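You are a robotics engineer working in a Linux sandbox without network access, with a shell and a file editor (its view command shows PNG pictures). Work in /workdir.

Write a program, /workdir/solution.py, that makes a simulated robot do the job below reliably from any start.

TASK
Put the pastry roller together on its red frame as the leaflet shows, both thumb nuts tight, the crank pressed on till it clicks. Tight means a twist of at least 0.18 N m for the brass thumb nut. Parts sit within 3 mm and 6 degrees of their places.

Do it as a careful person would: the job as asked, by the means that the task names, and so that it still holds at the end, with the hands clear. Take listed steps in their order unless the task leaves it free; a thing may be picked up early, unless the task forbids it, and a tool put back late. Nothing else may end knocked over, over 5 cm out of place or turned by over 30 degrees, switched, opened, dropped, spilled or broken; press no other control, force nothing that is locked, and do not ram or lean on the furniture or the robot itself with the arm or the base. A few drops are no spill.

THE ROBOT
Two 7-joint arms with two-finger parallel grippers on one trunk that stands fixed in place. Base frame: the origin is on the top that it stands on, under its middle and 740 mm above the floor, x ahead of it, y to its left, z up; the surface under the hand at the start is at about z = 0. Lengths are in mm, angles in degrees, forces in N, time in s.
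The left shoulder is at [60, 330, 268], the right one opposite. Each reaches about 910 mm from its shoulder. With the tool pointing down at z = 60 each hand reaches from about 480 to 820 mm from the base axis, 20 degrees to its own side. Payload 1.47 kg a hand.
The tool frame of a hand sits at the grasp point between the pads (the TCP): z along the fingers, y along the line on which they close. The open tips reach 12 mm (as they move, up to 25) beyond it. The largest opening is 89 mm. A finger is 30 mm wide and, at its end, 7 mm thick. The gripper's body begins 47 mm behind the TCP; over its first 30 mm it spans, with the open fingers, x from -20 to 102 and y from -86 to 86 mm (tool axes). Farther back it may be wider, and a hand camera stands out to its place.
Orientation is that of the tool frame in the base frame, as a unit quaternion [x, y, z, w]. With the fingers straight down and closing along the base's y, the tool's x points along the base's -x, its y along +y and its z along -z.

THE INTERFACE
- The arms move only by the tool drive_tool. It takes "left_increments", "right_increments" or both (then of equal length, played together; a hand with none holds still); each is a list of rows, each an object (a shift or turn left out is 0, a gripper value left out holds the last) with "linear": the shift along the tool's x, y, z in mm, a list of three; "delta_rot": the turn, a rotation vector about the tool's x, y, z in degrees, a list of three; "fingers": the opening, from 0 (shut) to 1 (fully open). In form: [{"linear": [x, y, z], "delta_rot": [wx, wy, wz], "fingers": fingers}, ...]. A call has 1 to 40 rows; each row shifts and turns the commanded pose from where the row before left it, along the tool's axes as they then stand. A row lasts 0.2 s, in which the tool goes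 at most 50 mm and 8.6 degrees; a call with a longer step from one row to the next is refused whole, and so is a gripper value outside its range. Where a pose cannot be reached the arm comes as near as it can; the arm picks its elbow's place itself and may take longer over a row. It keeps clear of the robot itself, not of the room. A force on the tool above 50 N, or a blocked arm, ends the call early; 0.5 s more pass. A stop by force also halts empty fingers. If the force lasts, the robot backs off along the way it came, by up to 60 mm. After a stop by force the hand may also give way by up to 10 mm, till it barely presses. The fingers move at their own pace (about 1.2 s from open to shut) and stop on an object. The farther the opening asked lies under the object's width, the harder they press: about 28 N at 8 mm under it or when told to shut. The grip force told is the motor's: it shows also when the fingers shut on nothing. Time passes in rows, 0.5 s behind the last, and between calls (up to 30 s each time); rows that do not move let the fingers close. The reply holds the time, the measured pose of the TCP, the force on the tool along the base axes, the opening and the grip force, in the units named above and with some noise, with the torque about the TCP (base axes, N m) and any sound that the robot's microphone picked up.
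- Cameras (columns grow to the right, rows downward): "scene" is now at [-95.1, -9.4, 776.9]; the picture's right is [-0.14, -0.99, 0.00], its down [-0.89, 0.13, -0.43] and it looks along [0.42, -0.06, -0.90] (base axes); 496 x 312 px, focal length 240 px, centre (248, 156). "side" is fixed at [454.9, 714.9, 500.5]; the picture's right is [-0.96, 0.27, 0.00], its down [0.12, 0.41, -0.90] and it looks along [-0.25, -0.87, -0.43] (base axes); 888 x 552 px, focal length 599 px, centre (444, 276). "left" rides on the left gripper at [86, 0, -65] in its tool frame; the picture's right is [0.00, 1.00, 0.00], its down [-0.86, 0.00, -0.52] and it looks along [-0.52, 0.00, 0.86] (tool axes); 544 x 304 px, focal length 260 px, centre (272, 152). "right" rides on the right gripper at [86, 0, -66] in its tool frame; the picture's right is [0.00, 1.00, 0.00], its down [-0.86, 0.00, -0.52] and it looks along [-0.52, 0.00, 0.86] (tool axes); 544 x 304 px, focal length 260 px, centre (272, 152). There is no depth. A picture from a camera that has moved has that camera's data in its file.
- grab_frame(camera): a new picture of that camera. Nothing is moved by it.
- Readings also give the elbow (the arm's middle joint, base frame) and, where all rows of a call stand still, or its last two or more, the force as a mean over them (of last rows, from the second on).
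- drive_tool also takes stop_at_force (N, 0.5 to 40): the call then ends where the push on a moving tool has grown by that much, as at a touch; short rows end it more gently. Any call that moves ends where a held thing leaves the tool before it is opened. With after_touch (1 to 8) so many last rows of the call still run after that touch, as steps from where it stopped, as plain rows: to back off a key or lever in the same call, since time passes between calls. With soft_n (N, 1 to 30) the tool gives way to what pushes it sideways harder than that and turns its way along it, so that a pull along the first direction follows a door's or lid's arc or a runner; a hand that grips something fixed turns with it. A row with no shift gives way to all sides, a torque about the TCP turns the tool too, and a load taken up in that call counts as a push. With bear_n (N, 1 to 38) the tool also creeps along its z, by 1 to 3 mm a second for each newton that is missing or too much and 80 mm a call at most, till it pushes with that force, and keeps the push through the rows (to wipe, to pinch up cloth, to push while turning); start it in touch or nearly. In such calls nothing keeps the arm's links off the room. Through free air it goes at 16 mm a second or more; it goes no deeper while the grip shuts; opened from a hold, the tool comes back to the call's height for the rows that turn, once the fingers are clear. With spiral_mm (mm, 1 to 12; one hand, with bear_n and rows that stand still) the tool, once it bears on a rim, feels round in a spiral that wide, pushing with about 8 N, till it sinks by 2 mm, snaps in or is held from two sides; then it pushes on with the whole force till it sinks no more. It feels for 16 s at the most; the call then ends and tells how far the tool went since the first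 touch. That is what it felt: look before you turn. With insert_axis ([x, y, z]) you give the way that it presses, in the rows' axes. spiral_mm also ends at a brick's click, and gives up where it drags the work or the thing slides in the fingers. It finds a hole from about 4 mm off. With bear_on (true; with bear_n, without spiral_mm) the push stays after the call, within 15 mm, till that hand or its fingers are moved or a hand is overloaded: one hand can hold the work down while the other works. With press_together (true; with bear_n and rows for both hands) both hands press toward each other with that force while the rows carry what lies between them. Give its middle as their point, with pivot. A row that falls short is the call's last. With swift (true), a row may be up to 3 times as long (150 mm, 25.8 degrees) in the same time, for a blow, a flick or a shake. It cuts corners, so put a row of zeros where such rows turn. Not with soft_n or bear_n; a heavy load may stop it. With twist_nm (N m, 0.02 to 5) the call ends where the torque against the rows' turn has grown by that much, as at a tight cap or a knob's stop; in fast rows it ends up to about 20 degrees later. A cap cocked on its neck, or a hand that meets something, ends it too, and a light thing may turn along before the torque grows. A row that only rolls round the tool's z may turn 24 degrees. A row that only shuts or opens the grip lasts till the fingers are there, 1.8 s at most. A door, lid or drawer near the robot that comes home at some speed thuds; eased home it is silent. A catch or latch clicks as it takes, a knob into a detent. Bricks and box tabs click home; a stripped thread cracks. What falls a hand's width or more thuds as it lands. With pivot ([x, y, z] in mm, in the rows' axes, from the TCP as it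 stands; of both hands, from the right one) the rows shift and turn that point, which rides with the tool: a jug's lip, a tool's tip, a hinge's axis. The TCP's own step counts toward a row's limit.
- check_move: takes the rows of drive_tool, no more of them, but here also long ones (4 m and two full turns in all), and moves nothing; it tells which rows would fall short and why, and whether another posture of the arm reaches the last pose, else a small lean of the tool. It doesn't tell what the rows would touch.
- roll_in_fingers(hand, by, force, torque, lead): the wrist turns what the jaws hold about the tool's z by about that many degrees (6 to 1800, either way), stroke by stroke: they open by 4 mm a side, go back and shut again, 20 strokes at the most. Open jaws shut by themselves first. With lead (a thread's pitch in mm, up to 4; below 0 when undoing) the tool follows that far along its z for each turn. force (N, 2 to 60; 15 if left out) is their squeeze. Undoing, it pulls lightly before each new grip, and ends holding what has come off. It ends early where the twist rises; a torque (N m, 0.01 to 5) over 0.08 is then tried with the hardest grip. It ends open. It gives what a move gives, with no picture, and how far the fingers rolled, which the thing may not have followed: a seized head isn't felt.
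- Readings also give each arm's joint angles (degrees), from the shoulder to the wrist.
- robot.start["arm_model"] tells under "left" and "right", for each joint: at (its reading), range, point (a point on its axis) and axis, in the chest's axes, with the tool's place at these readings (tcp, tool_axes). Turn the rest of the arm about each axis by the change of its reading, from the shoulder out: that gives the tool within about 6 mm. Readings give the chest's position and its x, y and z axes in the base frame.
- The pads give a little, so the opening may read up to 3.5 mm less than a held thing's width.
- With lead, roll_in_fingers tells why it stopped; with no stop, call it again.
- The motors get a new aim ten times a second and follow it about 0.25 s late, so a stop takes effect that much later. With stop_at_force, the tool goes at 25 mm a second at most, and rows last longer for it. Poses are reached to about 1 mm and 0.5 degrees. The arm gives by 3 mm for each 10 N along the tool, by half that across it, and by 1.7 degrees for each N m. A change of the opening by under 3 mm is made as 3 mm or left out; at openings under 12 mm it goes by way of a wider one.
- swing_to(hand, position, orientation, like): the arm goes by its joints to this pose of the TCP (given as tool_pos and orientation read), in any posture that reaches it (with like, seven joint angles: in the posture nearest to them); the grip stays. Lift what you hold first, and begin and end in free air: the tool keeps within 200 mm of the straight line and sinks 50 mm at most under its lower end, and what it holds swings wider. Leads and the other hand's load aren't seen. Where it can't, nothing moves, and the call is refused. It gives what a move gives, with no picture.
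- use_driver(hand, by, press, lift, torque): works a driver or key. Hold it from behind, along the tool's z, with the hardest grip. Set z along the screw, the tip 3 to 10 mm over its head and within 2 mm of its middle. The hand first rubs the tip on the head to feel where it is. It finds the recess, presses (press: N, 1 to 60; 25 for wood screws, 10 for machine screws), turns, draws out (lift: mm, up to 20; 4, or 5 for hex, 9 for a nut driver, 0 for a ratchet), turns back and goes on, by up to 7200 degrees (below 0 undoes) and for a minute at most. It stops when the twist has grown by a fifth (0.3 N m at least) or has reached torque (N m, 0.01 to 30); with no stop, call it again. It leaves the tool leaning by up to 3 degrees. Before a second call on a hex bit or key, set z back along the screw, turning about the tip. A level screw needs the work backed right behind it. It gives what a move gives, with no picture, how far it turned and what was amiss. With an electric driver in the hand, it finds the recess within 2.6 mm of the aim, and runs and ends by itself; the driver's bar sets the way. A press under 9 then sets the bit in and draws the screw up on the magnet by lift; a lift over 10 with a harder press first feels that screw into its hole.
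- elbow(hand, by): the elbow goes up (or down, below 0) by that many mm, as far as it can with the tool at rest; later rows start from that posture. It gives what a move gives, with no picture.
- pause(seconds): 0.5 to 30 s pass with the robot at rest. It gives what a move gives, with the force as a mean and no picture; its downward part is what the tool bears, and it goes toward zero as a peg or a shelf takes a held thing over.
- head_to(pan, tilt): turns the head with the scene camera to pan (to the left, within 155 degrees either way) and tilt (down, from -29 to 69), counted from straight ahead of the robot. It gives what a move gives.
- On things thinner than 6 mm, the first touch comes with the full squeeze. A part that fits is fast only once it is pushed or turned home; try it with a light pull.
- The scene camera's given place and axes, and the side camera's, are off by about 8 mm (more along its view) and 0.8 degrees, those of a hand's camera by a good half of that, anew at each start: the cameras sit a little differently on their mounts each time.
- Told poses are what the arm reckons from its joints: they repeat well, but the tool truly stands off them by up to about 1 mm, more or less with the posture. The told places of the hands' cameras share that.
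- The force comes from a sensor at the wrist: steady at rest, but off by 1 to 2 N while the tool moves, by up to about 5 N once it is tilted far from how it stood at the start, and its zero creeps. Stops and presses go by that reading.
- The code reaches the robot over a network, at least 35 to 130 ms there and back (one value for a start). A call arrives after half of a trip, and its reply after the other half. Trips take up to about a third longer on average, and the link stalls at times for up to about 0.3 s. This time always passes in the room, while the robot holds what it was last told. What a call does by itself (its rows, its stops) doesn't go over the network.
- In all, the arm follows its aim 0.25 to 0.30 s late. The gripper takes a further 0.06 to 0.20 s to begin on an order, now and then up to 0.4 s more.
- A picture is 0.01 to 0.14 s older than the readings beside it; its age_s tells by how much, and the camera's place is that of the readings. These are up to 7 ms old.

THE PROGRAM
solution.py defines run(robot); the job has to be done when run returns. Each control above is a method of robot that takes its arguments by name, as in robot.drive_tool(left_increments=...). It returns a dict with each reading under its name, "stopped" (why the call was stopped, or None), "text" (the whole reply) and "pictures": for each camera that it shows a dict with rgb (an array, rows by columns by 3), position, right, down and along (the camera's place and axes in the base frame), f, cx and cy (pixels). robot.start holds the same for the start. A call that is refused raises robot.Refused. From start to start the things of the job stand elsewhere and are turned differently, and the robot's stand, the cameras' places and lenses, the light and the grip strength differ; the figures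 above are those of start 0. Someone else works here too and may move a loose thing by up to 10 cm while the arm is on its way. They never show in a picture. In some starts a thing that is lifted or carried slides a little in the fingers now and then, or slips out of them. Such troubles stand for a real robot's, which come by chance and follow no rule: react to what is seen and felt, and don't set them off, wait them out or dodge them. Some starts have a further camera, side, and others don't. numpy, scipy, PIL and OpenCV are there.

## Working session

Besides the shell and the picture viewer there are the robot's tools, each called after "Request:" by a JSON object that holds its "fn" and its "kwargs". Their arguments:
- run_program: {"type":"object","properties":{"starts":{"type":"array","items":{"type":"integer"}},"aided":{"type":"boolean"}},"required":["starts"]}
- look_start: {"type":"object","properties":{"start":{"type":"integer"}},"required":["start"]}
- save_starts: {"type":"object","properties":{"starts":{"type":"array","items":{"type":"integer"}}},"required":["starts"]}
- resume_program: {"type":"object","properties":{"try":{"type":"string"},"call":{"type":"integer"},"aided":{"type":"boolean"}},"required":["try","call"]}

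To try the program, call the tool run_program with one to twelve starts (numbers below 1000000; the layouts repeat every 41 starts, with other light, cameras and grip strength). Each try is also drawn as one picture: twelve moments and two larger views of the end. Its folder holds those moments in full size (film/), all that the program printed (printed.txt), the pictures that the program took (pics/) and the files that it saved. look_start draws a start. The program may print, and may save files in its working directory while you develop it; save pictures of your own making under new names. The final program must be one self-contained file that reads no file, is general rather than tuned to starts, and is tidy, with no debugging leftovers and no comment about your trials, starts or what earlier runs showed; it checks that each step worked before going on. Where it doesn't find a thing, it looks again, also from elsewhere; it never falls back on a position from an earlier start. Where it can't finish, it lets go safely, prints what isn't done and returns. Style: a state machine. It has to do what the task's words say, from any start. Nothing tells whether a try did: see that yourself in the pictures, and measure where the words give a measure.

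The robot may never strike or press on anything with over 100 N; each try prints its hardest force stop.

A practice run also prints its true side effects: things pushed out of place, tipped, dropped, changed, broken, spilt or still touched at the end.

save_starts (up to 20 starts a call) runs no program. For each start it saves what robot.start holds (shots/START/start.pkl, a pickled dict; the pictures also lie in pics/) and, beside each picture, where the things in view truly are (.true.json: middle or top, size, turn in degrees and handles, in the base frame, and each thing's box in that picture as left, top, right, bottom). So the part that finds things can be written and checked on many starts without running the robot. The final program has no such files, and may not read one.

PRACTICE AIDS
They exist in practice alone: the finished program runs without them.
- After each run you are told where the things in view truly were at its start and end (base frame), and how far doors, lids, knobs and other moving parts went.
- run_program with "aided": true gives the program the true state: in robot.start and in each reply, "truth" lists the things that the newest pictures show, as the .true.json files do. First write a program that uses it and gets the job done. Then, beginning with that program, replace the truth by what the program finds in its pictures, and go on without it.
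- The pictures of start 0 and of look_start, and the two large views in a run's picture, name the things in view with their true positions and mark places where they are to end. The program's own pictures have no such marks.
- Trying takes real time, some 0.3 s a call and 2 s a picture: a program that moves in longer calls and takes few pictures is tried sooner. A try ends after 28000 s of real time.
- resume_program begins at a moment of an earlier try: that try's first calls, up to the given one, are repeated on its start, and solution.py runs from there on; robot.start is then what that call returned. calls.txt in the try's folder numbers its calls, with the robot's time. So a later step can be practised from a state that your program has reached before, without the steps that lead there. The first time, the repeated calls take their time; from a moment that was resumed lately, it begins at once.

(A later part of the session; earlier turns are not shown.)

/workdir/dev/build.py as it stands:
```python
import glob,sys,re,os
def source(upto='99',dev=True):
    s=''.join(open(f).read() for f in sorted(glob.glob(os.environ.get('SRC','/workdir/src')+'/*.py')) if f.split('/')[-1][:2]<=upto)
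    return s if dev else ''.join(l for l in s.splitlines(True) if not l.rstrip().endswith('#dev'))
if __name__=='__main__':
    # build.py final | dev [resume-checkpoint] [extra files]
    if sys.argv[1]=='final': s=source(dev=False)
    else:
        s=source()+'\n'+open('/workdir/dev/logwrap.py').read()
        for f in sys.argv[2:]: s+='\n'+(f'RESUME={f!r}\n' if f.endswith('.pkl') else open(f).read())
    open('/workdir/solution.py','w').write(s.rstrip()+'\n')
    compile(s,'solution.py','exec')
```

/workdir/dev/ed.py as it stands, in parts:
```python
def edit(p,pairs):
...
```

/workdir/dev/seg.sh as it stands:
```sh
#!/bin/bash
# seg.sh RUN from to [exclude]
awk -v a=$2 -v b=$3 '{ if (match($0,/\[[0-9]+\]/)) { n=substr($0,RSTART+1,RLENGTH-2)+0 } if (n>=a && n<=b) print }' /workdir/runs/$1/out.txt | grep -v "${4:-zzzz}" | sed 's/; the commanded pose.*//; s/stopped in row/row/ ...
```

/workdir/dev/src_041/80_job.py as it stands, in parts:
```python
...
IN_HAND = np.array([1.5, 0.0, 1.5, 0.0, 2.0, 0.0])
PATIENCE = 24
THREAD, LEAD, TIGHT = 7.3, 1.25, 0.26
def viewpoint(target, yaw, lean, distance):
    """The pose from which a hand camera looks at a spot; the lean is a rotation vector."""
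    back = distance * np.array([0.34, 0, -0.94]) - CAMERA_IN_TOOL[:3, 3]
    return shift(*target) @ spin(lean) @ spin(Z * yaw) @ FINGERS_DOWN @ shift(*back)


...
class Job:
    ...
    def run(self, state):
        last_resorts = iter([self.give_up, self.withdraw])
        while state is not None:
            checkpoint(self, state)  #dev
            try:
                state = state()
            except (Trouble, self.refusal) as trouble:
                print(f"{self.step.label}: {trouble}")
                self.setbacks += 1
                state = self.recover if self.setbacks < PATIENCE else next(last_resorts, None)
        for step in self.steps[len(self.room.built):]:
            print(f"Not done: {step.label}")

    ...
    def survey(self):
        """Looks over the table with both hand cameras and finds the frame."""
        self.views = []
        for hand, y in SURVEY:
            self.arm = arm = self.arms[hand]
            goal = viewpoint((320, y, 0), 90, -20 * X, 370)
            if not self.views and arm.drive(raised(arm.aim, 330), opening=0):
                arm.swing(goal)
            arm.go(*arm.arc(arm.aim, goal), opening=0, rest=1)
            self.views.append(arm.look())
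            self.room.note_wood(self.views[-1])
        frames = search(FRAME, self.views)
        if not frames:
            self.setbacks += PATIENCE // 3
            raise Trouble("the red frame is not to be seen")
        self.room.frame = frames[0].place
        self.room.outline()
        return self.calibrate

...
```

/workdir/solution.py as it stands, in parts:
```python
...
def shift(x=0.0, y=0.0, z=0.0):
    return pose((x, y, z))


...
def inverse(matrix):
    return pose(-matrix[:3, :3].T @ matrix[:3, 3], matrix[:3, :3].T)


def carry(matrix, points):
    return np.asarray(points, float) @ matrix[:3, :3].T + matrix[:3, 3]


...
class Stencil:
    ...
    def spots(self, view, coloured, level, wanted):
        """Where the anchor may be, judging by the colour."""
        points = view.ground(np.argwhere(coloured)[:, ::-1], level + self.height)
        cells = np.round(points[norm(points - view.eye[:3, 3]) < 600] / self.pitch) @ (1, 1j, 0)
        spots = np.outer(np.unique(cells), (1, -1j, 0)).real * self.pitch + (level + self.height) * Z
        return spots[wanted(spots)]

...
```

```bash
cd /workdir; dev/seg.sh 041_start110 500 700 "review\|travel\|confirm\|aside\|at grasp" 170
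```

```text
 [500] sighting thumb nut [ 7.67 -204.25 12.47] [-1. -0. -0.] 0.67 0.0 0
 [500] stray pale [ -77.5 -315. 10. ] 50 1.0
[500] t=902 == choose (right thumb nut)
 [500] try right thumb nut False right 22.73 [ 7.67 -204.25 12.55] [ 0.36 -0.35 -0.87] 43.11 
[502] t=909 == approach (right thumb nut)
[507] t=915 == grasp (right thumb nut)
 [510] gripped 25.3 [ 0.7 -2.2 1.4] [-0.15 -0.31 -0.03 -0. -0. -0.01] [0.7 0.39 0.56]
 [512] TEXT row 4 (right hand): the held thing left the tool
right thumb nut: the right arm: row 4 (right hand): the held thing left the tool
[512] t=920 == recover (right thumb nut)
right thumb nut: it slipped out of the fingers
[514] t=922 == recover (right thumb nut)
[515] t=925 == choose (right thumb nut)
[515] t=925 == find (right thumb nut)
 [522] sighting thumb nut [ 43.91 -207.55 12.5 ] [-1. 0. 0.] 0.61 0.0 0
 [522] stray pale [ -72.5 -325. 10. ] 43 1.0
[522] t=934 == choose (right thumb nut)
 [522] try right thumb nut False right 35.52 [ 43.91 -207.55 12.55] [-0.53 -0.32 -0.79] 35.3 
[525] t=943 == approach (right thumb nut)
[530] t=948 == grasp (right thumb nut)
 [533] gripped 17.9 [-0.6 0.2 0.4] [-0.62 0.37 0.03 0. 0. 0.29] [0.87 0.59 0.46]
 [536] load 17.9 [0.8 0.8] [ 0.8 -0.86 0.12] [ 0.8 -0.86 0.12]
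[536] t=953 == set_down (right thumb nut)
 [539] load 17.9 [0.71 0.71] [ 1.19 -1.32 0.22] [ 1.19 -1.32 0.22]
 [541] TEXT row 9 (right hand): touch
 [541] set down [ 0.98 0.14 -1.18] [-0.3 0.4 0.3]
[544] t=970 == choose (right thumb nut)
 [544] try right thumb nut False left 24.23 [140. -30. 12.77] [-0. 0.5 -0.87] 43.81 
 [547] TEXT right hand out of reach, approached as far as the arm can: row 1
 [549] TEXT right hand out of reach, approached as far as the arm can: row 1
 [550] check: left hand would fall short: row 17, 18, 19 (row 17: the arm would meet the other arm; short by 3.0 mm and 0.0 degrees; another posture of the arm reaches th
 [551] check: left hand would fall short: row 17, 18, 19 (row 17: the arm would meet the other arm; short by 3.0 mm and 0.0 degrees; another posture of the arm reaches th
 [552] check: left hand would fall short: row 18, 19 (row 18: the arm would meet the other arm; short by 33.0 mm and 0.0 degrees; another posture of the arm reaches the l
 [553] check: left hand would fall short: row 18, 19 (row 18: the arm would meet the other arm; short by 44.0 mm and 0.0 degrees; another posture of the arm reaches the l
 [554] check: left hand would fall short: row 18, 19 (row 18: the arm would meet the other arm; short by 31.0 mm and 0.0 degrees; another posture of the arm reaches the l
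 [555] check: left hand would fall short: row 18, 19 (row 18: the arm would meet the other arm; short by 28.0 mm and 0.0 degrees; another posture of the arm reaches the l
 [555] try right thumb nut False right 32.1 [140. -30. 12.77] [-0.5 -0. -0.87] 35.3 
[558] t=992 == approach (right thumb nut)
[560] t=992 == choose (right thumb nut)
[560] t=992 == find (right thumb nut)
 [567] TEXT right hand out of reach, approached as far as the arm can: row 1
 [569] TEXT right hand out of reach, approached as far as the arm can: row 1
 [570] sighting thumb nut [154.18 -30.07 12.51] [-1. 0. -0.] 0.73 0.0 0
[570] t=1004 == choose (right thumb nut)
 [570] try right thumb nut False left 22.46 [154.18 -30.07 12.55] [ 0.01 0.5 -0.87] 43.11 
 [574] TEXT right hand out of reach, approached as far as the arm can: row 1
 [575] check: left hand would fall short: row 18, 19 (row 18: the arm would meet the other arm; short by 59.0 mm and 0.0 degrees; another posture of the arm reaches the l
 [576] check: left hand would fall short: row 18, 19 (row 18: the arm would meet the other arm; short by 69.0 mm and 0.0 degrees; another posture of the arm reaches the l
 [577] check: left hand would fall short: row 18, 19 (row 18: the arm would meet the other arm; short by 14.0 mm and 0.0 degrees; another posture of the arm reaches the l
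 [578] check: left hand would fall short: row 18, 19 (row 18: the arm would meet the other arm; short by 23.0 mm and 0.0 degrees; another posture of the arm reaches the l
 [579] check: left hand would fall short: row 18, 19 (row 18: the arm would meet the other arm; short by 10.0 mm and 0.0 degrees; another posture of the arm reaches the l
 [580] check: left hand would fall short: row 18, 19 (row 18: the arm would meet the other arm; short by 11.0 mm and 0.0 degrees; another posture of the arm reaches the l
 [580] try right thumb nut False left 32.08 [154.18 -30.07 12.55] [-0.5 0.01 -0.87] 35.3 
[583] t=1023 == approach (right thumb nut)
[588] t=1029 == grasp (right thumb nut)
 [591] gripped 17.9 [-0.7 -0.8 0.7] [ 0.09 0.27 0.02 0. -0. 0.15] [0.87 0.68 0.48]
 [594] load 17.9 [0.71 0.71] [ 0.5 -0.85 0.17] [ 0.5 -0.85 0.17]
[594] t=1033 == set_down (right thumb nut)
 [597] load 17.9 [0.75 0.75] [ 0.39 -0.47 0.1 ] [ 0.39 -0.47 0.1 ]
 [599] TEXT row 9 (left hand): touch
 [599] set down [-0.48 0.86 0.22] [-1.3 -0.4 0.3]
[602] t=1047 == choose (right thumb nut)
 [602] try right thumb nut False left 13.68 [160. -30. 12.55] [-0.25 0.43 -0.87] 43.11 
 [606] TEXT left hand out of reach, approached as far as the arm can: row 1
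[606] t=1054 == approach (right thumb nut)
[611] t=1060 == grasp (right thumb nut)
 [614] gripped 26.0 [ 1.2 -0.1 1. ] [-0.06 -0.29 -0.02 0. 0. 0.07] [0.78 0.4 0.56]
 [617] load 26.0 [0.58 0.58] [-1.11 1.14 0.79] [-1.11 1.14 0.79]
[617] t=1065 == set_down (right thumb nut)
 [621] TEXT left hand out of reach, approached as far as the arm can: row 1
 [622] load 26.0 [0.75 0.75] [-0.32 0.52 0.79] [-0.32 0.52 0.79]
 [624] set down [-0.07 -0.42 -1.51] [-1.4 -0.5 -0.5]
[627] t=1086 == choose (right thumb nut)
 [627] try right thumb nut True left 0.14 [220. 30. 8.65] [ 0. 0. -1.] 43.6 
[629] t=1091 == approach (right thumb nut)
[634] t=1096 == grasp (right thumb nut)
 [637] gripped 25.5 [ 0.3 0.3 -0.3] [-0.16 0.06 -0.03 -0. 0. 0. ] [0.73 0.69 0.57]
 [639] TEXT row 4 (left hand): the held thing left the tool
right thumb nut: the left arm: row 4 (left hand): the held thing left the tool
[639] t=1102 == recover (right thumb nut)
right thumb nut: it slipped out of the fingers
[641] t=1104 == recover (right thumb nut)
[642] t=1107 == choose (right thumb nut)
[642] t=1107 == find (right thumb nut)
 [645] TEXT left hand out of reach, approached as far as the arm can: row 1
 [652] sighting thumb nut [272.33 10.86 8.73] [-0. 0. -1.] 0.68 0.0 0
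 [652] sighting thumb nut [381.35 276.61 11.56] [-0.78 0. 0.63] 0.47 0.2 0
 [652] sighting thumb nut [424.98 280.02 11.54] [-0.78 -0. 0.63] 0.44 0.22 0
 [652] sighting thumb nut [452.26 249.08 11.55] [-0.78 0. 0.63] 0.34 0.23 0
 [652] sighting thumb nut [294.84 250.59 11.52] [-0.78 0. 0.63] 0.29 0.21 0
[652] t=1122 == choose (right thumb nut)
 [652] try right thumb nut False right 16.37 [272.33 10.86 8.65] [-0. -0.5 -0.87] 43.11 
[657] t=1144 == approach (right thumb nut)
[662] t=1149 == grasp (right thumb nut)
 [665] gripped 25.5 [ 0.1 -1.4 1.2] [ 0.09 0.36 0.06 -0. 0. -0. ] [0.73 0.52 0.64]
 [668] load 25.5 [0.8 0.8] [ 0.36 -0.49 -1.54] [ 0.36 -0.49 -1.54]
[668] t=1154 == set_down (right thumb nut)
 [672] TEXT right hand out of reach, approached as far as the arm can: row 1
 [673] load 25.5 [0.74 0.74] [-0.45 0.54 -1.22] [-0.45 0.54 -1.22]
 [675] set down [-0.69 0.63 -0.94] [-0.9 0.6 2.9]
[678] t=1172 == choose (right thumb nut)
 [678] try right thumb nut False left 19.96 [280. 30. 12.55] [ 0.5 0. -0.87] 43.11 
 [685] TEXT left hand out of reach, approached as far as the arm can: row 1
[685] t=1196 == approach (right thumb nut)
[690] t=1201 == grasp (right thumb nut)
 [693] gripped 25.3 [ 2.1 1.9 -2. ] [-0.94 0.12 -0.05 0. -0. 0.01] [0.8 0.46 0.52]
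 [696] load 25.3 [0.59 0.59] [-0.9 0.82 0.45] [-0.9 0.82 0.45]
[696] t=1206 == set_down (right thumb nut)
 [700] load 25.3 [0.77 0.77] [-0.26 0.3 0.29] [-0.26 0.3 0.29]
```

```bash
cd /workdir; cat src/00_head.py src/10_pose.py src/20_solids.py src/30_things.py
```

```text
"""Assembles the pastry roller on its red frame, step by step as its leaflet shows.

Lengths are in mm, angles in degrees and forces in N.  A pose is a 4 x 4 matrix.
"""
import contextlib
import functools
import itertools
import math

import cv2
import numpy as np
from scipy.spatial.transform import Rotation


# ---------------------------------------------------------------- poses

X, Y, Z = np.eye(3)


def pose(position=(0, 0, 0), turn=None):
    matrix = np.eye(4)
    matrix[:3, 3] = position
    if turn is not None:
        matrix[:3, :3] = turn
    return matrix


def shift(x=0.0, y=0.0, z=0.0):
    return pose((x, y, z))


def spin(vector):
    """The pose that turns by a rotation vector."""
    return pose(turn=cv2.Rodrigues(np.radians(np.asarray(vector, float)))[0])


def nudge(six):
    """The pose with the given three shifts and rotation vector."""
    return shift(*six[:3]) @ spin(six[3:])


def flat(x, y, z, yaw):
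    return shift(x, y, z) @ spin(Z * yaw)


def inverse(matrix):
    return pose(-matrix[:3, :3].T @ matrix[:3, 3], matrix[:3, :3].T)


def carry(matrix, points):
    return np.asarray(points, float) @ matrix[:3, :3].T + matrix[:3, 3]


def turn_of(matrix):
    return Rotation.from_matrix(matrix[:3, :3]).as_rotvec(degrees=True)


def heading_of(vectors):
    return np.degrees(np.arctan2(vectors[..., 1], vectors[..., 0]))


def raised(matrix, height):
    return shift(z=max(height - matrix[2, 3], 0.0)) @ matrix


def norm(vectors):
    return np.sqrt(np.einsum("...i,...i->...", vectors, vectors))


def largest(vectors):
    return np.maximum(np.maximum(vectors[..., 0], vectors[..., 1]), vectors[..., 2])


def unit(vectors):
    return vectors / np.maximum(norm(vectors), 1e-9)[..., None]


def first_of(option):
    return option[0]


# ---------------------------------------------------------------- solids
#
# Every solid tells its edges as seen from an eye (points, tangents, the way out of the solid
# or zero at an inner edge, and which of them face the eye), whether it hides points from
# that eye, and how far points are from it.

SKIN = 0.35


def along(length, step):
    count = max(1, round(length / step))
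    return (np.arange(count) + 0.5) / count


def circle(centre, axis, radius, step):
    first = unit(np.cross(axis, X if abs(axis[0]) < 0.9 else Y))
    second = np.cross(axis, first)
    angle = 2 * np.pi * along(max(2 * np.pi * radius, 10 * step), step)[:, None]
    out = np.cos(angle) * first + np.sin(angle) * second
    return centre + radius * out, np.cross(axis, out), out


class Box:
    def __init__(self, xs, ys, zs, rounded=0.0):
        self.low, self.high = np.array([xs, ys, zs], float).T
        self.rounded = rounded
        self.sampled = {}

    def sample(self, step):
        axes, rows = np.eye(3), []
        middle, half = (self.low + self.high) / 2, (self.high - self.low) / 2
        for k, one, two in itertools.product(range(3), (-1, 1), (-1, 1)):
            first, second = one * axes[k - 1], two * axes[k - 2]
            for t in along(2 * half[k], step):
                point = middle + half * (first + second + (2 * t - 1) * axes[k])
                rows.append((point, axes[k], first, second))
        return np.array(rows).transpose(1, 0, 2)

    def edges(self, eye, step):
        if step not in self.sampled:
            self.sampled[step] = self.sample(step)
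        points, tangents, first, second = self.sampled[step]
        ray = eye - points
        sees_first, sees_second = np.sum(ray * first, 1) > 0, np.sum(ray * second, 1) > 0
        outline = sees_first != sees_second
        out = unit(np.cross(tangents, ray))
        out *= (np.sign(np.sum(out * (first + second), 1)) * outline)[:, None]
        if self.rounded:
            return points + self.rounded * (out - first - second), tangents, out, outline
        return points, tangents, out, sees_first | sees_second

    def hides(self, points, eye):
        ray, skin = eye - points + 1e-9, SKIN + 0.3 * self.rounded
        one, two = (self.low + skin - points) / ray, (self.high - skin - points) / ray
        enter, leave = largest(np.minimum(one, two)), -largest(-np.maximum(one, two))
        return (leave > np.maximum(enter, 0)) & (enter < 1)

    def distance(self, points):
        beyond = np.maximum(self.low - points, points - self.high)
        return norm(np.maximum(beyond, 0)) + np.minimum(largest(beyond), 0)

    def hull(self):
        return np.array(list(itertools.product(*zip(self.low, self.high))))


class Rod:
    def __init__(self, start, end, radius):
        self.start, self.end, self.radius = np.array(start, float), np.array(end, float), radius
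        self.length = norm(self.end - self.start)
        self.axis = (self.end - self.start) / self.length

    def edges(self, eye, step):
        pieces = []
        for centre, face in ((self.start, -self.axis), (self.end, self.axis)):
            points, tangents, radial = circle(centre, self.axis, self.radius, step)
            ray = eye - points
            sees_face, sees_side = ray @ face > 0, np.sum(ray * radial, 1) > 0
            out = unit(np.cross(tangents, ray))
            out *= (np.sign(np.sum(out * (radial + face), 1)) * (sees_face != sees_side))[:, None]
            pieces.append((points, tangents, out, sees_face | sees_side))
        toward = eye - self.start
        toward = toward - (toward @ self.axis) * self.axis
        cosine = min(1.0, self.radius / max(norm(toward), 1e-9))
        line = self.start + along(self.length, step)[:, None] * (self.end - self.start)
        ones = np.ones((len(line), 1))
        for side in (-1, 1):
            out = cosine * unit(toward) + side * math.sqrt(1 - cosine ** 2) * np.cross(self.axis, unit(toward))
            pieces.append((line + self.radius * out, ones * self.axis, ones * out, ones[:, 0] * cosine < 1))
        return [np.concatenate(column) for column in zip(*pieces)]

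    def hides(self, points, eye):
        offset, ray = points - self.start, eye - points
        height, climb = offset @ self.axis, ray @ self.axis + 1e-9
        offset, ray = offset - height[:, None] * self.axis, ray - climb[:, None] * self.axis
        a, b = np.sum(ray * ray, 1) + 1e-12, np.sum(offset * ray, 1)
        spread = b * b - a * (np.sum(offset * offset, 1) - (self.radius - SKIN) ** 2)
        root = np.sqrt(np.maximum(spread, 0))
        one, two = (SKIN - height) / climb, (self.length - SKIN - height) / climb
        enter = np.maximum((-b - root) / a, np.minimum(one, two))
        leave = np.minimum((-b + root) / a, np.maximum(one, two))
        return (spread > 0) & (leave > np.maximum(enter, 0)) & (enter < 1)

    def distance(self, points):
        offset = points - self.start
        height = offset @ self.axis
        beside = norm(offset - height[..., None] * self.axis) - self.radius
        beyond = np.maximum(-height, height - self.length)
        return np.hypot(np.maximum(beside, 0), np.maximum(beyond, 0)) + np.minimum(np.maximum(beside, beyond), 0)

    def hull(self):
        return np.concatenate([circle(centre, self.axis, self.radius, self.radius / 2.5)[0]
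                               for centre in (self.start, self.end)])


class Bore:
    """The rim of a hole in a face that looks along the axis."""

    def __init__(self, centre, axis, radius):
        self.centre, self.axis, self.radius = np.array(centre, float), np.array(axis, float), radius

    def edges(self, eye, step):
        points, tangents, _ = circle(self.centre, self.axis, self.radius, step * 0.7)
        return points, tangents, 0 * points, unit(eye - points) @ self.axis > 0.2


def upright(x, y, zs, radius):
    return Rod((x, y, zs[0]), (x, y, zs[1]), radius)


def lying(x, ys, z, radius):
    return Rod((x, ys[0], z), (x, ys[1], z), radius)


class Shape:
    """A rigid thing made of solids."""

    def __init__(self, solids, bores=()):
        self.solids, self.bores = list(solids), list(bores)
        hulls = [solid.hull() for solid in self.solids]
        self.hull, self.splits = np.concatenate(hulls), np.cumsum([len(hull) for hull in hulls])[:-1]
        self.middle = (self.hull.min(0) + self.hull.max(0)) / 2
        self.corners = np.array(list(itertools.product(*zip(self.hull.min(0), self.middle, self.hull.max(0)))))

    def hides(self, points, eye):
        return np.any([solid.hides(points, eye) for solid in self.solids], 0)

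    def distance(self, points):
        return np.min([solid.distance(points) for solid in self.solids], 0)

    def cloud(self, step):
        """Points that lie a step apart on the solids' surfaces."""
        clouds = []
        for solid in self.solids:
            hull = solid.hull()
            lines = [np.linspace(low, high, 1 + math.ceil((high - low) / step))
                     for low, high in zip(hull.min(0), hull.max(0))]
            points = np.stack(np.meshgrid(*lines), -1).reshape(-1, 3)
            clouds += [points[np.abs(solid.distance(points) + 0.4 * step) < 0.6 * step], hull]
        return np.concatenate(clouds)

    def edges(self, eye, step):
        """Points, tangents and outward directions of all edges, and which of them show."""
        pieces = [piece.edges(eye, step) for piece in self.solids + self.bores]
        points, tangents, out, shows = [np.concatenate(column) for column in zip(*pieces)]
        owner = np.concatenate([np.full(len(piece[0]), k) for k, piece in enumerate(pieces)])
        shows &= ~self.hides(points, eye)
        for k, solid in enumerate(self.solids):
            shows &= (owner == k) | (owner >= len(self.solids)) | (solid.distance(points) > SKIN)
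        beside = points + out
        out[self.hides(beside + 300 * unit(beside - eye), eye)] = 0
        return points, tangents, out, shows


# ---------------------------------------------------------------- the things of the job
#
# A part's own axes are the frame's when it is in place: the rollers lie along y, the crank is
# on the side of -y, the chute on the side of -x and z is up.

SIDE_Y, POST_X, POST_RADIUS = 70.0, 20.0, 4.0
DECK_Z, SHORT_POST_Z, STUD_Z = 55.0, 146.0, 162.0
PEG_X, PEG_Y, PEG_SHOULDER_Z, PEG_Z = -56.0, 40.0, 92.5, 99.0
BLOCK_HEIGHT, SPACER_HEIGHT, BRIDGE_HEIGHT, NUT_HEIGHT = 30.0, 9.0, 24.0, 18.0
NOTCH_Z, SHAFT_RADIUS, ROLLER_RADIUS = 20.3, 4.5, 18.0
STUB_ROOT_Y, STUB_END_Y, CRANK_THROW = -90.0, -100.0, 52.0


def pin(x, y, low, high, radius):
    return [upright(x, y, (low, high - 1.2), radius), upright(x, y, (high - 2.2, high), radius - 1.2)]


def post_height(x, y):
    return STUD_Z if x * y < 0 else SHORT_POST_Z


def link(y, height):
    """The two bosses that slide over a pair of posts, and their holes."""
    return ([upright(x, y, (0, height), 7.9) for x in (-POST_X, POST_X)],
            [Bore((x, y, height), Z, 4.4) for x in (-POST_X, POST_X)])


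def frame_shapes():
    body = [Box((-74.8, 44.8), (-99.8, 99.8), (0.3, 7), 0.5), Box((-65.5, 33.3), (-81.5, 81.5), (4, DECK_Z - 1), 2)]
    pins = []
    for side in (-1, 1):
        for x in (-POST_X, POST_X):
            pins += pin(x, side * SIDE_Y, DECK_Z - 3, post_height(x, side), POST_RADIUS - 0.1)
        pins += [upright(PEG_X, side * PEG_Y, (DECK_Z - 3, PEG_SHOULDER_Z), 5.9)]
        pins += pin(PEG_X, side * PEG_Y, PEG_SHOULDER_Z - 3, PEG_Z, 3)
    return Shape(body), Shape(pins)


def block_shape():
    bosses, holes = link(0, BLOCK_HEIGHT)
    web = [Box((-20, 20), (-7, 7), (0, NOTCH_Z))]
    web += [Box(xs, (-7, 7), (0, BLOCK_HEIGHT)) for xs in ((-20, -5.5), (5.5, 20))]
    return Shape(bosses + web, holes)


def spacer_shape():
    bosses, holes = link(0, SPACER_HEIGHT)
    return Shape(bosses + [Box((-20, 20), (-7, 7), (0, SPACER_HEIGHT))], holes)


def bridge_shape():
    solids, holes = [Box((-10.6, 10.6), (-SIDE_Y, SIDE_Y), (16, BRIDGE_HEIGHT - 0.2))], []
    for y in (-SIDE_Y, SIDE_Y):
        bosses, bores = link(y, BRIDGE_HEIGHT)
        solids += bosses + [Box((-20, 20), (y - 7, y + 7), (0, BRIDGE_HEIGHT))]
        holes += bores
    return Shape(solids, holes)


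def roller_shape(driven):
    solids = [lying(0, (-60.2, 60.2), 0, ROLLER_RADIUS),
              lying(0, (STUB_ROOT_Y if driven else -81, 81), 0, SHAFT_RADIUS)]
    return Shape(solids + [lying(0, (STUB_END_Y, STUB_ROOT_Y + 1), 0, 3)] * driven)


def chute_shape():
    walls = [Box((-27, 27), ys, (0, 18)) for ys in ((-56, -52.5), (52.5, 56))]
    return Shape([Box((-27, 27), (-56, 56), (0, 4))] + walls, [Bore((0, y, 4), Z, 3.5) for y in (-PEG_Y, PEG_Y)])


def nut_shape():
    return Shape([upright(0, 0, (0, 7), 8), upright(0, 0, (6.3, NUT_HEIGHT - 0.7), 12.8)],
                 [Bore((0, 0, NUT_HEIGHT), Z, 4)])


def crank_shape():
    return Shape([lying(0, (-18, 0), 0, 9.8), Box((0, 58), (-18, -12), (-5.5, 5.5)),
                  lying(CRANK_THROW, (-52, -18), 0, 9.8), lying(CRANK_THROW, (-56, -51), 0, 7)],
                 [Bore((0, 0, 0), Y, 3.6)])


def tip_reach(opening):
    """How far the finger tips stand beyond the TCP."""
    return math.sqrt(59.0 ** 2 - (opening / 2 - 7.5) ** 2) - 34.0


def finger_solids(opening):
    gap, tip = opening / 2, tip_reach(opening)
    steps = ((7.5, 0, 17), (11.5, 17, 38), (17, 38, 50), (30, 50, 58), (58 - 0.37 * gap, 58, 110))
    return [Box((-15, 15), sorted((side * gap, side * (gap + thickness))), (tip - back, tip - front))
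            for side in (-1, 1) for thickness, front, back in steps]


@functools.cache
def hand_shape(opening):
    """The gripper with its camera, and the room that they sweep as they back off."""
    return Shape(finger_solids(opening) + [
        Box((-21, 21), (-50, 50), (-77, -47)), Box((-38, 38), (-53, 53), (-160, -77)),
        Box((-62, -35), (-19, 19), (-200, -77)), Box((68, 104), (-17, 17), (-200, -48)),
        Box((30, 80), (-9, 9), (-200, -70)), upright(0, 0, (-290, -160), 46)])


REVERSED = spin(Z * 180)


class Kind:
    """A kind of thing.

    It is told by its marks: a colour for all of it, or colours with the pieces that have them.  Its
    rests are the ways it lies steadily on a top, the right way up first; its stances also include
    the shaky ones.  Its twins are the turns after which it looks the same.  A pinch is a point in
    it and the line on which the jaws close.
    """

    def __init__(self, name, shape, marks, pinches=(), toppled=(), shaky=(), twins=(REVERSED,), inner=0.2):
        self.name, self.shape, self.pinches = name, shape, pinches
        self.marks = [(marks, shape)] if isinstance(marks, str) else marks
        self.size = np.ptp(shape.hull, axis=0).max()
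        self.inner, self.cloud = inner, shape.cloud(4.0 if pinches else 6.0)
        self.rests = [self.grounded(spin(vector)) for vector in (0 * Z, *toppled)]
        self.stances = self.rests + [self.grounded(spin(vector)) for vector in shaky]
        self.twins = [np.eye(4), *twins]

    def skin(self):
        return self.shape.cloud(0.9)

    def gap(self, one, two):
        """How far apart two places are, where twins count as the same."""
        corners = self.shape.corners
        return min(norm(carry(one, corners) - carry(two @ twin, corners)).max() for twin in self.twins)

    def lowest(self, place):
        return carry(place, self.shape.hull)[:, 2].min()

    def grounded(self, place):
        return shift(z=-self.lowest(place)) @ place

    def can_rest(self, place):
        return any(rest[2, :3] @ (place @ twin)[2, :3] > 0.99 for rest in self.rests for twin in self.twins)


FRAME_BODY, FRAME_PINS = frame_shapes()
WOODEN_MARKS = [("pale", Shape([lying(0, (-90, -61), 0, 3.5), lying(0, (61, 81), 0, 3.5)])),
                ("pale", Shape([lying(0, (STUB_END_Y + 1, -84), 0, 3.5)])),
                ("wood", Shape(roller_shape(True).solids[:1]))]
ROLLED = [spin(Y * angle) for angle in (11, -11, 17, -17)]
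FLIPPED = shift(z=SPACER_HEIGHT) @ spin(X * 180)
HANDLE_UP = turn_of(spin(Y * 14) @ spin(X * -90))
ROUND_BARREL = [((0, y, 0), X) for y in (0, -12, 12)]

FRAME = Kind("frame", Shape(FRAME_BODY.solids + FRAME_PINS.solids), [("red", FRAME_BODY)], twins=())
BLOCK = Kind("bearing block", block_shape(), "dark", [((0, 0, 15), axis) for axis in (X, Y, Z)],
             toppled=(X * 90, X * 180), shaky=(Y * 90,))
SPACER = Kind("spacer", spacer_shape(), "blue", [((0, 0, 4.5), axis) for axis in (X, Y, Z)],
              toppled=(X * 90,), shaky=(Y * 90,), twins=(REVERSED, FLIPPED, FLIPPED @ REVERSED))
DRIVE_ROLLER = Kind("wooden roller", roller_shape(True), WOODEN_MARKS, ROUND_BARREL, twins=ROLLED)
TOP_ROLLER = Kind("white roller", roller_shape(False), "pale", ROUND_BARREL,
                  twins=[REVERSED, *ROLLED, *(REVERSED @ twin for twin in ROLLED)])
BRIDGE = Kind("bridge", bridge_shape(), "pale", [((0, 0, 20), X)] + [((x, SIDE_Y, 12), Y) for x in (-16, 16)],
              toppled=(Y * 90, Y * 180), shaky=(Y * 25,))
NUT = Kind("thumb nut", nut_shape(), "gold", [((0, 0, 12), Y), ((0, 0, 8.65), Z)],
           toppled=(Y * 51, Y * 90, Y * 180), twins=[spin(Z * angle) for angle in range(30, 360, 30)], inner=0.5)
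CHUTE = Kind("chute", chute_shape(), "pale", [((0, 54.25, 12), Y), ((-16, 54.25, 12), Y), ((0, 0, 2), X)],
             toppled=(Y * 90, X * 90, Y * 180))
CRANK = Kind("crank", crank_shape(), [("red", Shape(crank_shape().solids[2:]))],
             [((26, -15, 0), Y), ((CRANK_THROW, -37, 0), X)], toppled=(X * 180, HANDLE_UP), twins=())
```

```bash
cd /workdir; cat src/40_vision.py
```

```text
# ---------------------------------------------------------------- pictures

CAMERA_IN_TOOL = pose((86.3, 0, -66), np.array([[0, 1, 0], [-0.8566, 0, -0.516], [-0.516, 0, 0.8566]]).T)
HEADING_STEP = 15


class Camera:
    """What is learnt about a hand camera: how it truly sits, and how the wooden top looks in it."""

    slack = np.array([3.0, 3.0, 6.0, 0.6, 0.6, 0.6])

    def __init__(self):
        self.error = np.zeros(6)
        self.calibrated = False
        self.wood = None


def grown(mask, pixels):
    size = 2 * abs(pixels) + 1
    change = cv2.dilate if pixels > 0 else cv2.erode
    return change(mask.astype(np.uint8), cv2.getStructuringElement(cv2.MORPH_ELLIPSE, (size, size))) > 0


def sample(image, pixels):
    pixels = pixels.astype(np.float32)
    return cv2.remap(image, pixels[..., 0], pixels[..., 1], cv2.INTER_LINEAR, borderMode=cv2.BORDER_REPLICATE)


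class View:
    """One picture of a hand camera; its error is how far the hand truly stood off its told pose."""

    slack = np.array([0.5, 0.5, 0.5, 0.1, 0.1, 0.1])

    def __init__(self, picture, camera, tool, opening):
        self.focal, self.centre = picture["f"], np.array([picture["cx"], picture["cy"]]) - 0.5
        self.rgb = np.asarray(picture["rgb"])
        self.size = self.rgb.shape[:2]
        self.camera, self.tool, self.opening = camera, tool, opening
        self.error, self.load = np.zeros(6), []

    @property
    def eye(self):
        return self.tool @ CAMERA_IN_TOOL @ nudge(self.camera.error + self.error)

    def project(self, points):
        local = carry(inverse(self.eye), points)
        return local[..., :2] / np.maximum(local[..., 2:], 12.0) * self.focal + self.centre

    def ground(self, pixels, height):
        """Where the rays of pixels meet a level plane."""
        eye = self.eye
        rays = (np.asarray(pixels, float) - self.centre) / self.focal @ eye[:3, :2].T + eye[:3, 2]
        return eye[:3, 3] + rays * (height - eye[2, 3]) / np.minimum(rays[..., 2:], -0.05)

    def within(self, pixels, rim=2):
        return np.all((pixels >= rim) & (pixels <= np.array(self.size[::-1]) - 1 - rim), -1)

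    def paint(self, shape, place):
        """The mask of the pixels that a shape covers."""
        mask = np.zeros(self.size, np.uint8)
        corners = np.round(np.clip(self.project(carry(place, shape.hull)), -9000, 9000) * 8).astype(np.int32)
        for outline in np.split(corners, shape.splits):
            cv2.fillConvexPoly(mask, cv2.convexHull(outline), 1, shift=3)
        return mask > 0

    def roots(self):
        return np.sqrt(self.rgb.astype(np.float32) + 6)

    def tones(self):
        """Lightness, warmth and greenness of every pixel, counted from those of the wood."""
        red, green, blue = np.log(cv2.GaussianBlur(self.rgb.astype(np.float32), (0, 0), 0.7) + 8).transpose(2, 0, 1)
        tones = np.stack([(red + green) / 2, red - blue, green - (red + blue) / 2], 2)
        some = tones[::4, ::4]
        if self.camera.wood is None:
            ahead = self.ground(np.mgrid[:self.size[0]:4, :self.size[1]:4][::-1].transpose(1, 2, 0), 0)[..., 0]
            self.camera.wood = np.median(some[(ahead > 100) & (ahead < 430) & (some[..., 1] > 0.15)], 0)
        wooden = np.all(np.abs(some - self.camera.wood) < (0.8, 0.17, 0.06), 2)
        return tones - (np.median(some[wooden], 0) if wooden.mean() > 0.04 else self.camera.wood).astype(np.float32)

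    def colours(self):
        """Masks of the pixels of each colour."""
        light, warm, green = self.tones.transpose(2, 0, 1)
        red, blue = (green < -0.22) & (warm > -0.25), warm < -0.92
        dark = ((light < -0.3) & (warm < -0.2) & (light + 2 * warm < -1.05) | (light + warm < -0.95)) & ~blue & ~red
        pale = (warm < -0.27) & (light > -0.75) & ~blue & ~red
        gold = (green > 0.11) & (warm > -0.3) | (light > 0.36) & (green > 0.0) & (warm < -0.12)
        wood = ~(red | blue | dark | pale | gold) & (warm < 0.45)
        glare = ((light > 0.36) | (self.rgb[..., :2].min(2) > 240)) & grown(gold, 10)
        return {"red": red, "blue": blue, "dark": dark, "pale": pale, "gold": gold | glare, "wood": wood}

    def edge_distances(self):
        """For each heading on the table, how many pixels it is to the nearest edge that runs that way."""
        smooth = cv2.GaussianBlur(self.roots, (0, 0), 0.9)
        vivid = 2 * smooth - smooth.mean(2, keepdims=True)
        slopes = np.stack([cv2.Sobel(vivid, cv2.CV_32F, *order) for order in ((1, 0), (0, 1))], 3)
        slopes = np.take_along_axis(slopes, norm(slopes).argmax(2)[..., None, None], 2)[:, :, 0]
        across, down = (100 * slopes).astype(np.int16).transpose(2, 0, 1).copy()
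        rows, columns = np.nonzero(cv2.Canny(across, down, 130, 230, L2gradient=True))
        pixels, tangents = np.column_stack([columns, rows]), unit(slopes[rows, columns, ::-1] * (-1, 1))
        headings = heading_of(self.ground(pixels + tangents, 0) - self.ground(pixels, 0))
        distances = []
        for heading in range(0, 180, HEADING_STEP):
            elsewhere = np.ones(self.size, np.uint8)
            elsewhere[rows, columns] = np.abs((headings - heading + 90) % 180 - 90) > 20
            distances.append(cv2.distanceTransform(elsewhere, cv2.DIST_L2, 3))
        return np.array(distances)

    def fingers(self, margin):
        """The mask of the hand's own fingers, with a margin in pixels."""
        return grown(self.paint(Shape(finger_solids(self.opening)), self.tool), margin)

    def seek_edges(self, pixels, normals, reach, colour=None):
        """How far along its normal the nearest strong edge lies from each pixel, and its contrast.

        With a colour, only the borders of that colour count as edges.
        """
        image = self.roots if colour is None else np.dstack([self.colours[colour].astype(np.float32) * 2] * 3)
        steps = np.arange(-reach - 1, reach + 1.01, 0.5)
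        line, aside = pixels[:, None] + steps[:, None] * normals[:, None], normals[:, None, ::-1] * (-1, 1)
        profile = sum(sample(image, line + side * aside) for side in (-1, 0, 1)) / 3
        change, steps = profile[:, 2:] - profile[:, :-2], steps[1:-1]
        grey = change.mean(2, keepdims=True)
        contrast = np.sqrt(grey[..., 0] ** 2 + 4 * np.mean((change - grey) ** 2, 2)).astype(float)
        peaks = (contrast[:, 1:-1] >= contrast[:, 2:]) & (contrast[:, 1:-1] > contrast[:, :-2])
        merit = peaks * contrast[:, 1:-1] * np.exp(-0.5 * (steps[1:-1] / (0.6 * reach)) ** 2)
        rows, best = np.arange(len(pixels)), merit.argmax(1) + 1
        before, peak, after = (contrast[rows, best + k] for k in (-1, 0, 1))
        fine = np.clip(0.25 * (before - after) / np.minimum(before - 2 * peak + after, -1e-6), -0.5, 0.5)
        return steps[best] + fine, np.where(merit.max(1) > 0, peak, 0.0)


# ---------------------------------------------------------------- fitting shapes to pictures

class Edges:
    """The edges of a shape that show in a view, and the edges of the picture that lie next to them."""

    def __init__(self, shape, place, view, blocked, others, reach, colour):
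        eye = view.eye
        distance = norm(carry(place, shape.middle) - eye[:3, 3])
        step = 2.0 ** np.clip(round(math.log2(3.0 * distance / view.focal)), 0, 2)
        points, tangents, out, shows = shape.edges(carry(inverse(place), eye[:3, 3]), step)
        points, tangents, self.outline = carry(place, points), tangents @ place[:3, :3].T, norm(out) > 0
        pixels = view.project(points)
        self.expected = np.sum(shows & self.outline)
        shows &= (self.outline | (colour is None)) & view.within(pixels, 3) & (carry(inverse(eye), points)[:, 2] > 30)
        shows[shows] = ~blocked[tuple(np.round(pixels[shows]).astype(int).T[::-1])]
        for other, at in [*others, *view.load]:
            shows[shows] = ~other.hides(carry(inverse(at), points[shows]), carry(inverse(at), eye[:3, 3]))
        self.points, self.pixels, self.outline = points[shows], pixels[shows], self.outline[shows]
        self.normals = unit(view.project(self.points + 0.1 * tangents[shows]) - self.pixels)[:, ::-1] * (-1, 1)
        self.local = carry(inverse(eye), self.points)
        rate = view.focal / self.local[:, 2:]
        depthward = -np.sum(self.normals * self.local[:, :2], 1, keepdims=True) / self.local[:, 2:]
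        self.slope = rate * np.hstack([self.normals, depthward])
        self.offsets, self.contrast = (view.seek_edges(self.pixels, self.normals, reach, colour) if shows.any()
                                       else np.zeros((2, 0)))
        self.view = view

    def by_pose(self, pivot):
        """How the edges move in the picture as the shape is nudged about a pivot."""
        slope = self.slope @ (inverse(pivot) @ self.view.eye)[:3, :3].T
        return np.hstack([slope, np.radians(np.cross(carry(inverse(pivot), self.points), slope))])

    def by_eye(self):
        return -np.hstack([self.slope, np.radians(np.cross(self.local, self.slope))])


class Fit:
    """Moves a shape till its edges lie on those of the pictures.

    The slack tells how far it may be shifted along and turned about the pivot's axes.  The
    others are shapes that may hide it.  The errors of the unsure cameras and views are fitted too.
    """

    def __init__(self, shape, guess, views, slack, pivot=None, others=(), reaches=(4, 2.5, 1.5, 1.5), unsure=(),
                 margin=2, colour=None):
        pivot = shift(*carry(guess, shape.middle)) if pivot is None else pivot
        slack = np.concatenate([np.maximum(slack, 1e-4)] + [one.slack for one in unsure])
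        state = np.concatenate([np.zeros(6)] + [one.error for one in unsure])
        masks = [view.fingers(margin if view.camera.calibrated else 14) for view in views]
        self.place = guess
        for reach in reaches:
            self.edges = [Edges(shape, self.place, view, mask, others, reach, colour)
                          for view, mask in zip(views, masks)]
            slopes = np.vstack([np.hstack([edges.by_pose(pivot @ shift(*state[:3]))]
                                          + [edges.by_eye() * (one in (edges.view, edges.view.camera)) for one in unsure])
                                for edges in self.edges])
            offsets, contrast, outline = (np.concatenate([getattr(edges, name) for edges in self.edges])
                                          for name in ("offsets", "contrast", "outline"))
            trust = np.clip((contrast - 0.15) / 0.6, 0, 1) * np.where(outline, 1.0, 0.5) / 0.8 ** 2
            change = np.zeros(len(state))
            for _ in range(8):
                weighted = slopes.T * (trust / (1 + ((offsets - slopes @ change) / (0.3 * reach)) ** 2))
                change = np.linalg.solve(weighted @ slopes + np.diag(slack ** -2.0),
                                         weighted @ offsets - state / slack ** 2)
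            state += change
            self.place = pivot @ nudge(state[:6]) @ inverse(pivot) @ guess
            for k, one in enumerate(unsure):
                one.error = state[6 * k + 6:6 * k + 12].copy()
        met = np.clip((contrast - 0.15) / 0.3, 0, 1) * np.exp(-((offsets - slopes @ change) / 0.9) ** 4)
        self.moved = state[:6]
        self.seen = outline.sum() / max(sum(edges.expected for edges in self.edges), 1)
        self.support = met[outline].sum() / (outline.sum() + 2)
        self.detail = met[~outline].sum() / ((~outline).sum() + 2)
```

```bash
cd /workdir; grep -h " frame \[" runs/041*/out.txt | grep -v "on frame" | cut -c1-150; cat > /tmp/e.py <<'EOF'
exec(open('/workdir/dev/ed.py').read())
edit('40_vision.py',[
('''            slopes = np.vstack([np.hstack([edges.by_pose(pivot @ shift(*state[:3]))]
                                          + [edges.by_eye() * (one in (edges.view, edges.view.camera)) for one in unsure])
                                for edges in self.edges])
''','''            slopes = np.vstack([edges.slopes(pivot @ shift(*state[:3]), unsure) for edges in self.edges])
'''),
(('    def by_pose(self, pivot):','class Fit:'),'''    def slopes(self, pivot, unsure):
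        """How the edges move as the shape is nudged about a pivot, and with the errors of cameras and views."""
        slope = self.slope @ (inverse(pivot) @ self.view.eye)[:3, :3].T
        by_pose = np.hstack([slope, np.radians(np.cross(carry(inverse(pivot), self.points), slope))])
        by_eye = -np.hstack([self.slope, np.radians(np.cross(self.local, self.slope))])
        return np.hstack([by_pose] + [by_eye * (one in (self.view, self.view.camera)) for one in unsure])


'''),
])
edit('80_job.py',[
('PATIENCE = 24','PATIENCE = 36'),
('            except (Trouble, self.refusal) as trouble:\n','            except (Trouble, self.refusal, ValueError, LookupError) as trouble:\n                if not isinstance(trouble, (Trouble, self.refusal)): _tb.print_exc(file=_sys.stdout)  #dev\n'),
('''        """Looks over the table with both hand cameras and finds the frame."""
        self.views = []
''','''        """Looks over the table with both hand cameras and finds the frame; each time from other spots."""
        self.views, aside = [], 45 * (0, 1, -1)[self.vain_searches % 3]
        self.vain_searches += 1
'''),
('goal = viewpoint((320, y, 0), 90, -20 * X, 370)','goal = viewpoint((320, y + aside, 0), 90, -20 * X, 370)'),
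])
EOF
python3 /tmp/e.py; cat > dev/lint.py <<'EOF'
import ast,re,sys,collections
s=open('/workdir/solution.py').read(); t=ast.parse(s)
for i,l in enumerate(s.splitlines(),1):
    if len(l)>120 or l!=l.rstrip(): print('long/trailing',i,len(l))
words=collections.Counter(re.findall(r'[A-Za-z_]\w*',s))
for n in ast.walk(t):
    if isinstance(n,(ast.FunctionDef,ast.ClassDef)) and words[n.name]<2 and not n.name.startswith('__'): print('unused def',n.name)
    if isinstance(n,ast.FunctionDef):
        st={x.id for x in ast.walk(n) if isinstance(x,ast.Name) and isinstance(x.ctx,ast.Store)}|{a.arg for a in n.args.args+n.args.kwonlyargs}
        ld={x.id for x in ast.walk(n) if isinstance(x,ast.Name) and isinstance(x.ctx,ast.Load)}
        for v in st-ld-{'_','self'}: print('unused local',n.name,v)
for n in t.body:
    if isinstance(n,ast.Assign):
        for x in ast.walk(n):
            if isinstance(x,ast.Name) and isinstance(x.ctx,ast.Store) and words[x.id]<2: print('unused global',x.id)
st={x.attr for x in ast.walk(t) if isinstance(x,ast.Attribute) and isinstance(x.ctx,ast.Store)}
ld={x.attr for x in ast.walk(t) if isinstance(x,ast.Attribute) and isinstance(x.ctx,ast.Load)}
print('unused attrs',st-ld)
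import builtins
defined={x.id for x in ast.walk(t) if isinstance(x,ast.Name) and isinstance(x.ctx,ast.Store)}|{n.name for n in ast.walk(t) if isinstance(n,(ast.FunctionDef,ast.ClassDef))}|{a.arg for a in ast.walk(t) if isinstance(a,ast.arg)}|set(dir(builtins))|{(a.asname or a.name) for n in ast.walk(t) if isinstance(n,(ast.Import,ast.ImportFrom)) for a in n.names}|{n.name for n in ast.walk(t) if isinstance(n,ast.ExceptHandler)}
print('undefined',{x.id for x in ast.walk(t) if isinstance(x,ast.Name)}-defined)
print(len(s.splitlines()),'lines')
EOF
python3 dev/build.py final; python3 dev/lint.py
```

```text
  [46] frame [290.05 -10.06  -0.  ] -0.02 0.89 [-3.36  0.53  2.9  -0.19  0.51 -0.43] [-0.24  1.56  3.59 -0.05  0.07  0.28]
  [45] frame [ 339.91 -260.06   -0.  ] -0.03 0.91 [-4.35  3.33  5.7   0.12  0.04  0.15] [  7.13  -4.54 -10.86  -0.29  -0.02  -0.15]
  [47] frame [ 340.4  -160.37    0.  ] -0.13 0.85 [ 0.18  0.03  1.46 -0.23  0.21  0.15] [-2.95 -0.23  3.17 -0.38  0.54  0.23]
  [46] frame [ 339.84 -259.99    0.  ] 0.27 0.92 [ 3.24  4.49 -9.2   0.16  0.06  0.56] [ 4.59  1.95 15.48 -0.3  -0.11 -0.07]
  [43] frame [340.32 -60.17  -0.  ] -0.12 0.84 [ 3.78  5.45  2.27 -0.21  0.2  -0.06] [-1.89  2.39  1.46 -0.1   0.16 -0.24]
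  [43] frame [339.92 -59.71  -0.  ] -0.01 0.89 [ -3.52   0.71 -10.04  -0.08   0.29  -0.14] [ 0.49 -3.11 -3.7  -0.04  0.15  0.14]
  [45] frame [290.02 -60.2    0.  ] -0.01 0.89 [ 0.44 -0.69 -2.31 -0.4   0.35 -0.26] [ 0.64 -0.38 -3.98 -0.13 -0.25  0.06]
  [46] frame [ 340.37 -109.83    0.  ] 0.26 0.91 [-2.67  1.7   2.88 -0.2  -0.1  -0.29] [-3.07 -3.83  4.45  0.06  0.17 -0.32]
  [46] frame [ 340.29 -259.98   -0.  ] -0.12 0.87 [-1.04  5.38 -5.93  0.37  0.2   0.04] [-5.29  4.76 -1.45  0.06 -0.34 -0.11]
  [46] frame [ 339.97 -109.85   -0.  ] 0.08 0.88 [ 1.04  2.29 -1.3  -0.22  0.4  -0.58] [ 2.55 -1.35 -0.17 -0.36 -0.26 -0.25]
  [46] frame [290.24 -60.09  -0.  ] 0.13 0.86 [-1.52 -0.21  0.85  0.16  0.21 -0.12] [ 0.72  5.72  0.64 -0.04  0.22  0.16]
  [44] frame [340.14 -60.55  -0.  ] -0.07 0.84 [-4.74 -3.77 11.91  0.21 -0.45 -0.15] [ 1.84 -3.95  8.02 -0.11 -0.14 -0.14]
unused attrs {'contrast', 'offsets'}
undefined set()
2179 lines
```

```bash
cd /workdir; python3 dev/build.py dev; cp -r src dev/src_042; rm -rf runs/00* runs/01* runs/02*/pics 2>/dev/null; ls runs | head -3
```

```text
020_start0
020_start2
020_start4
```

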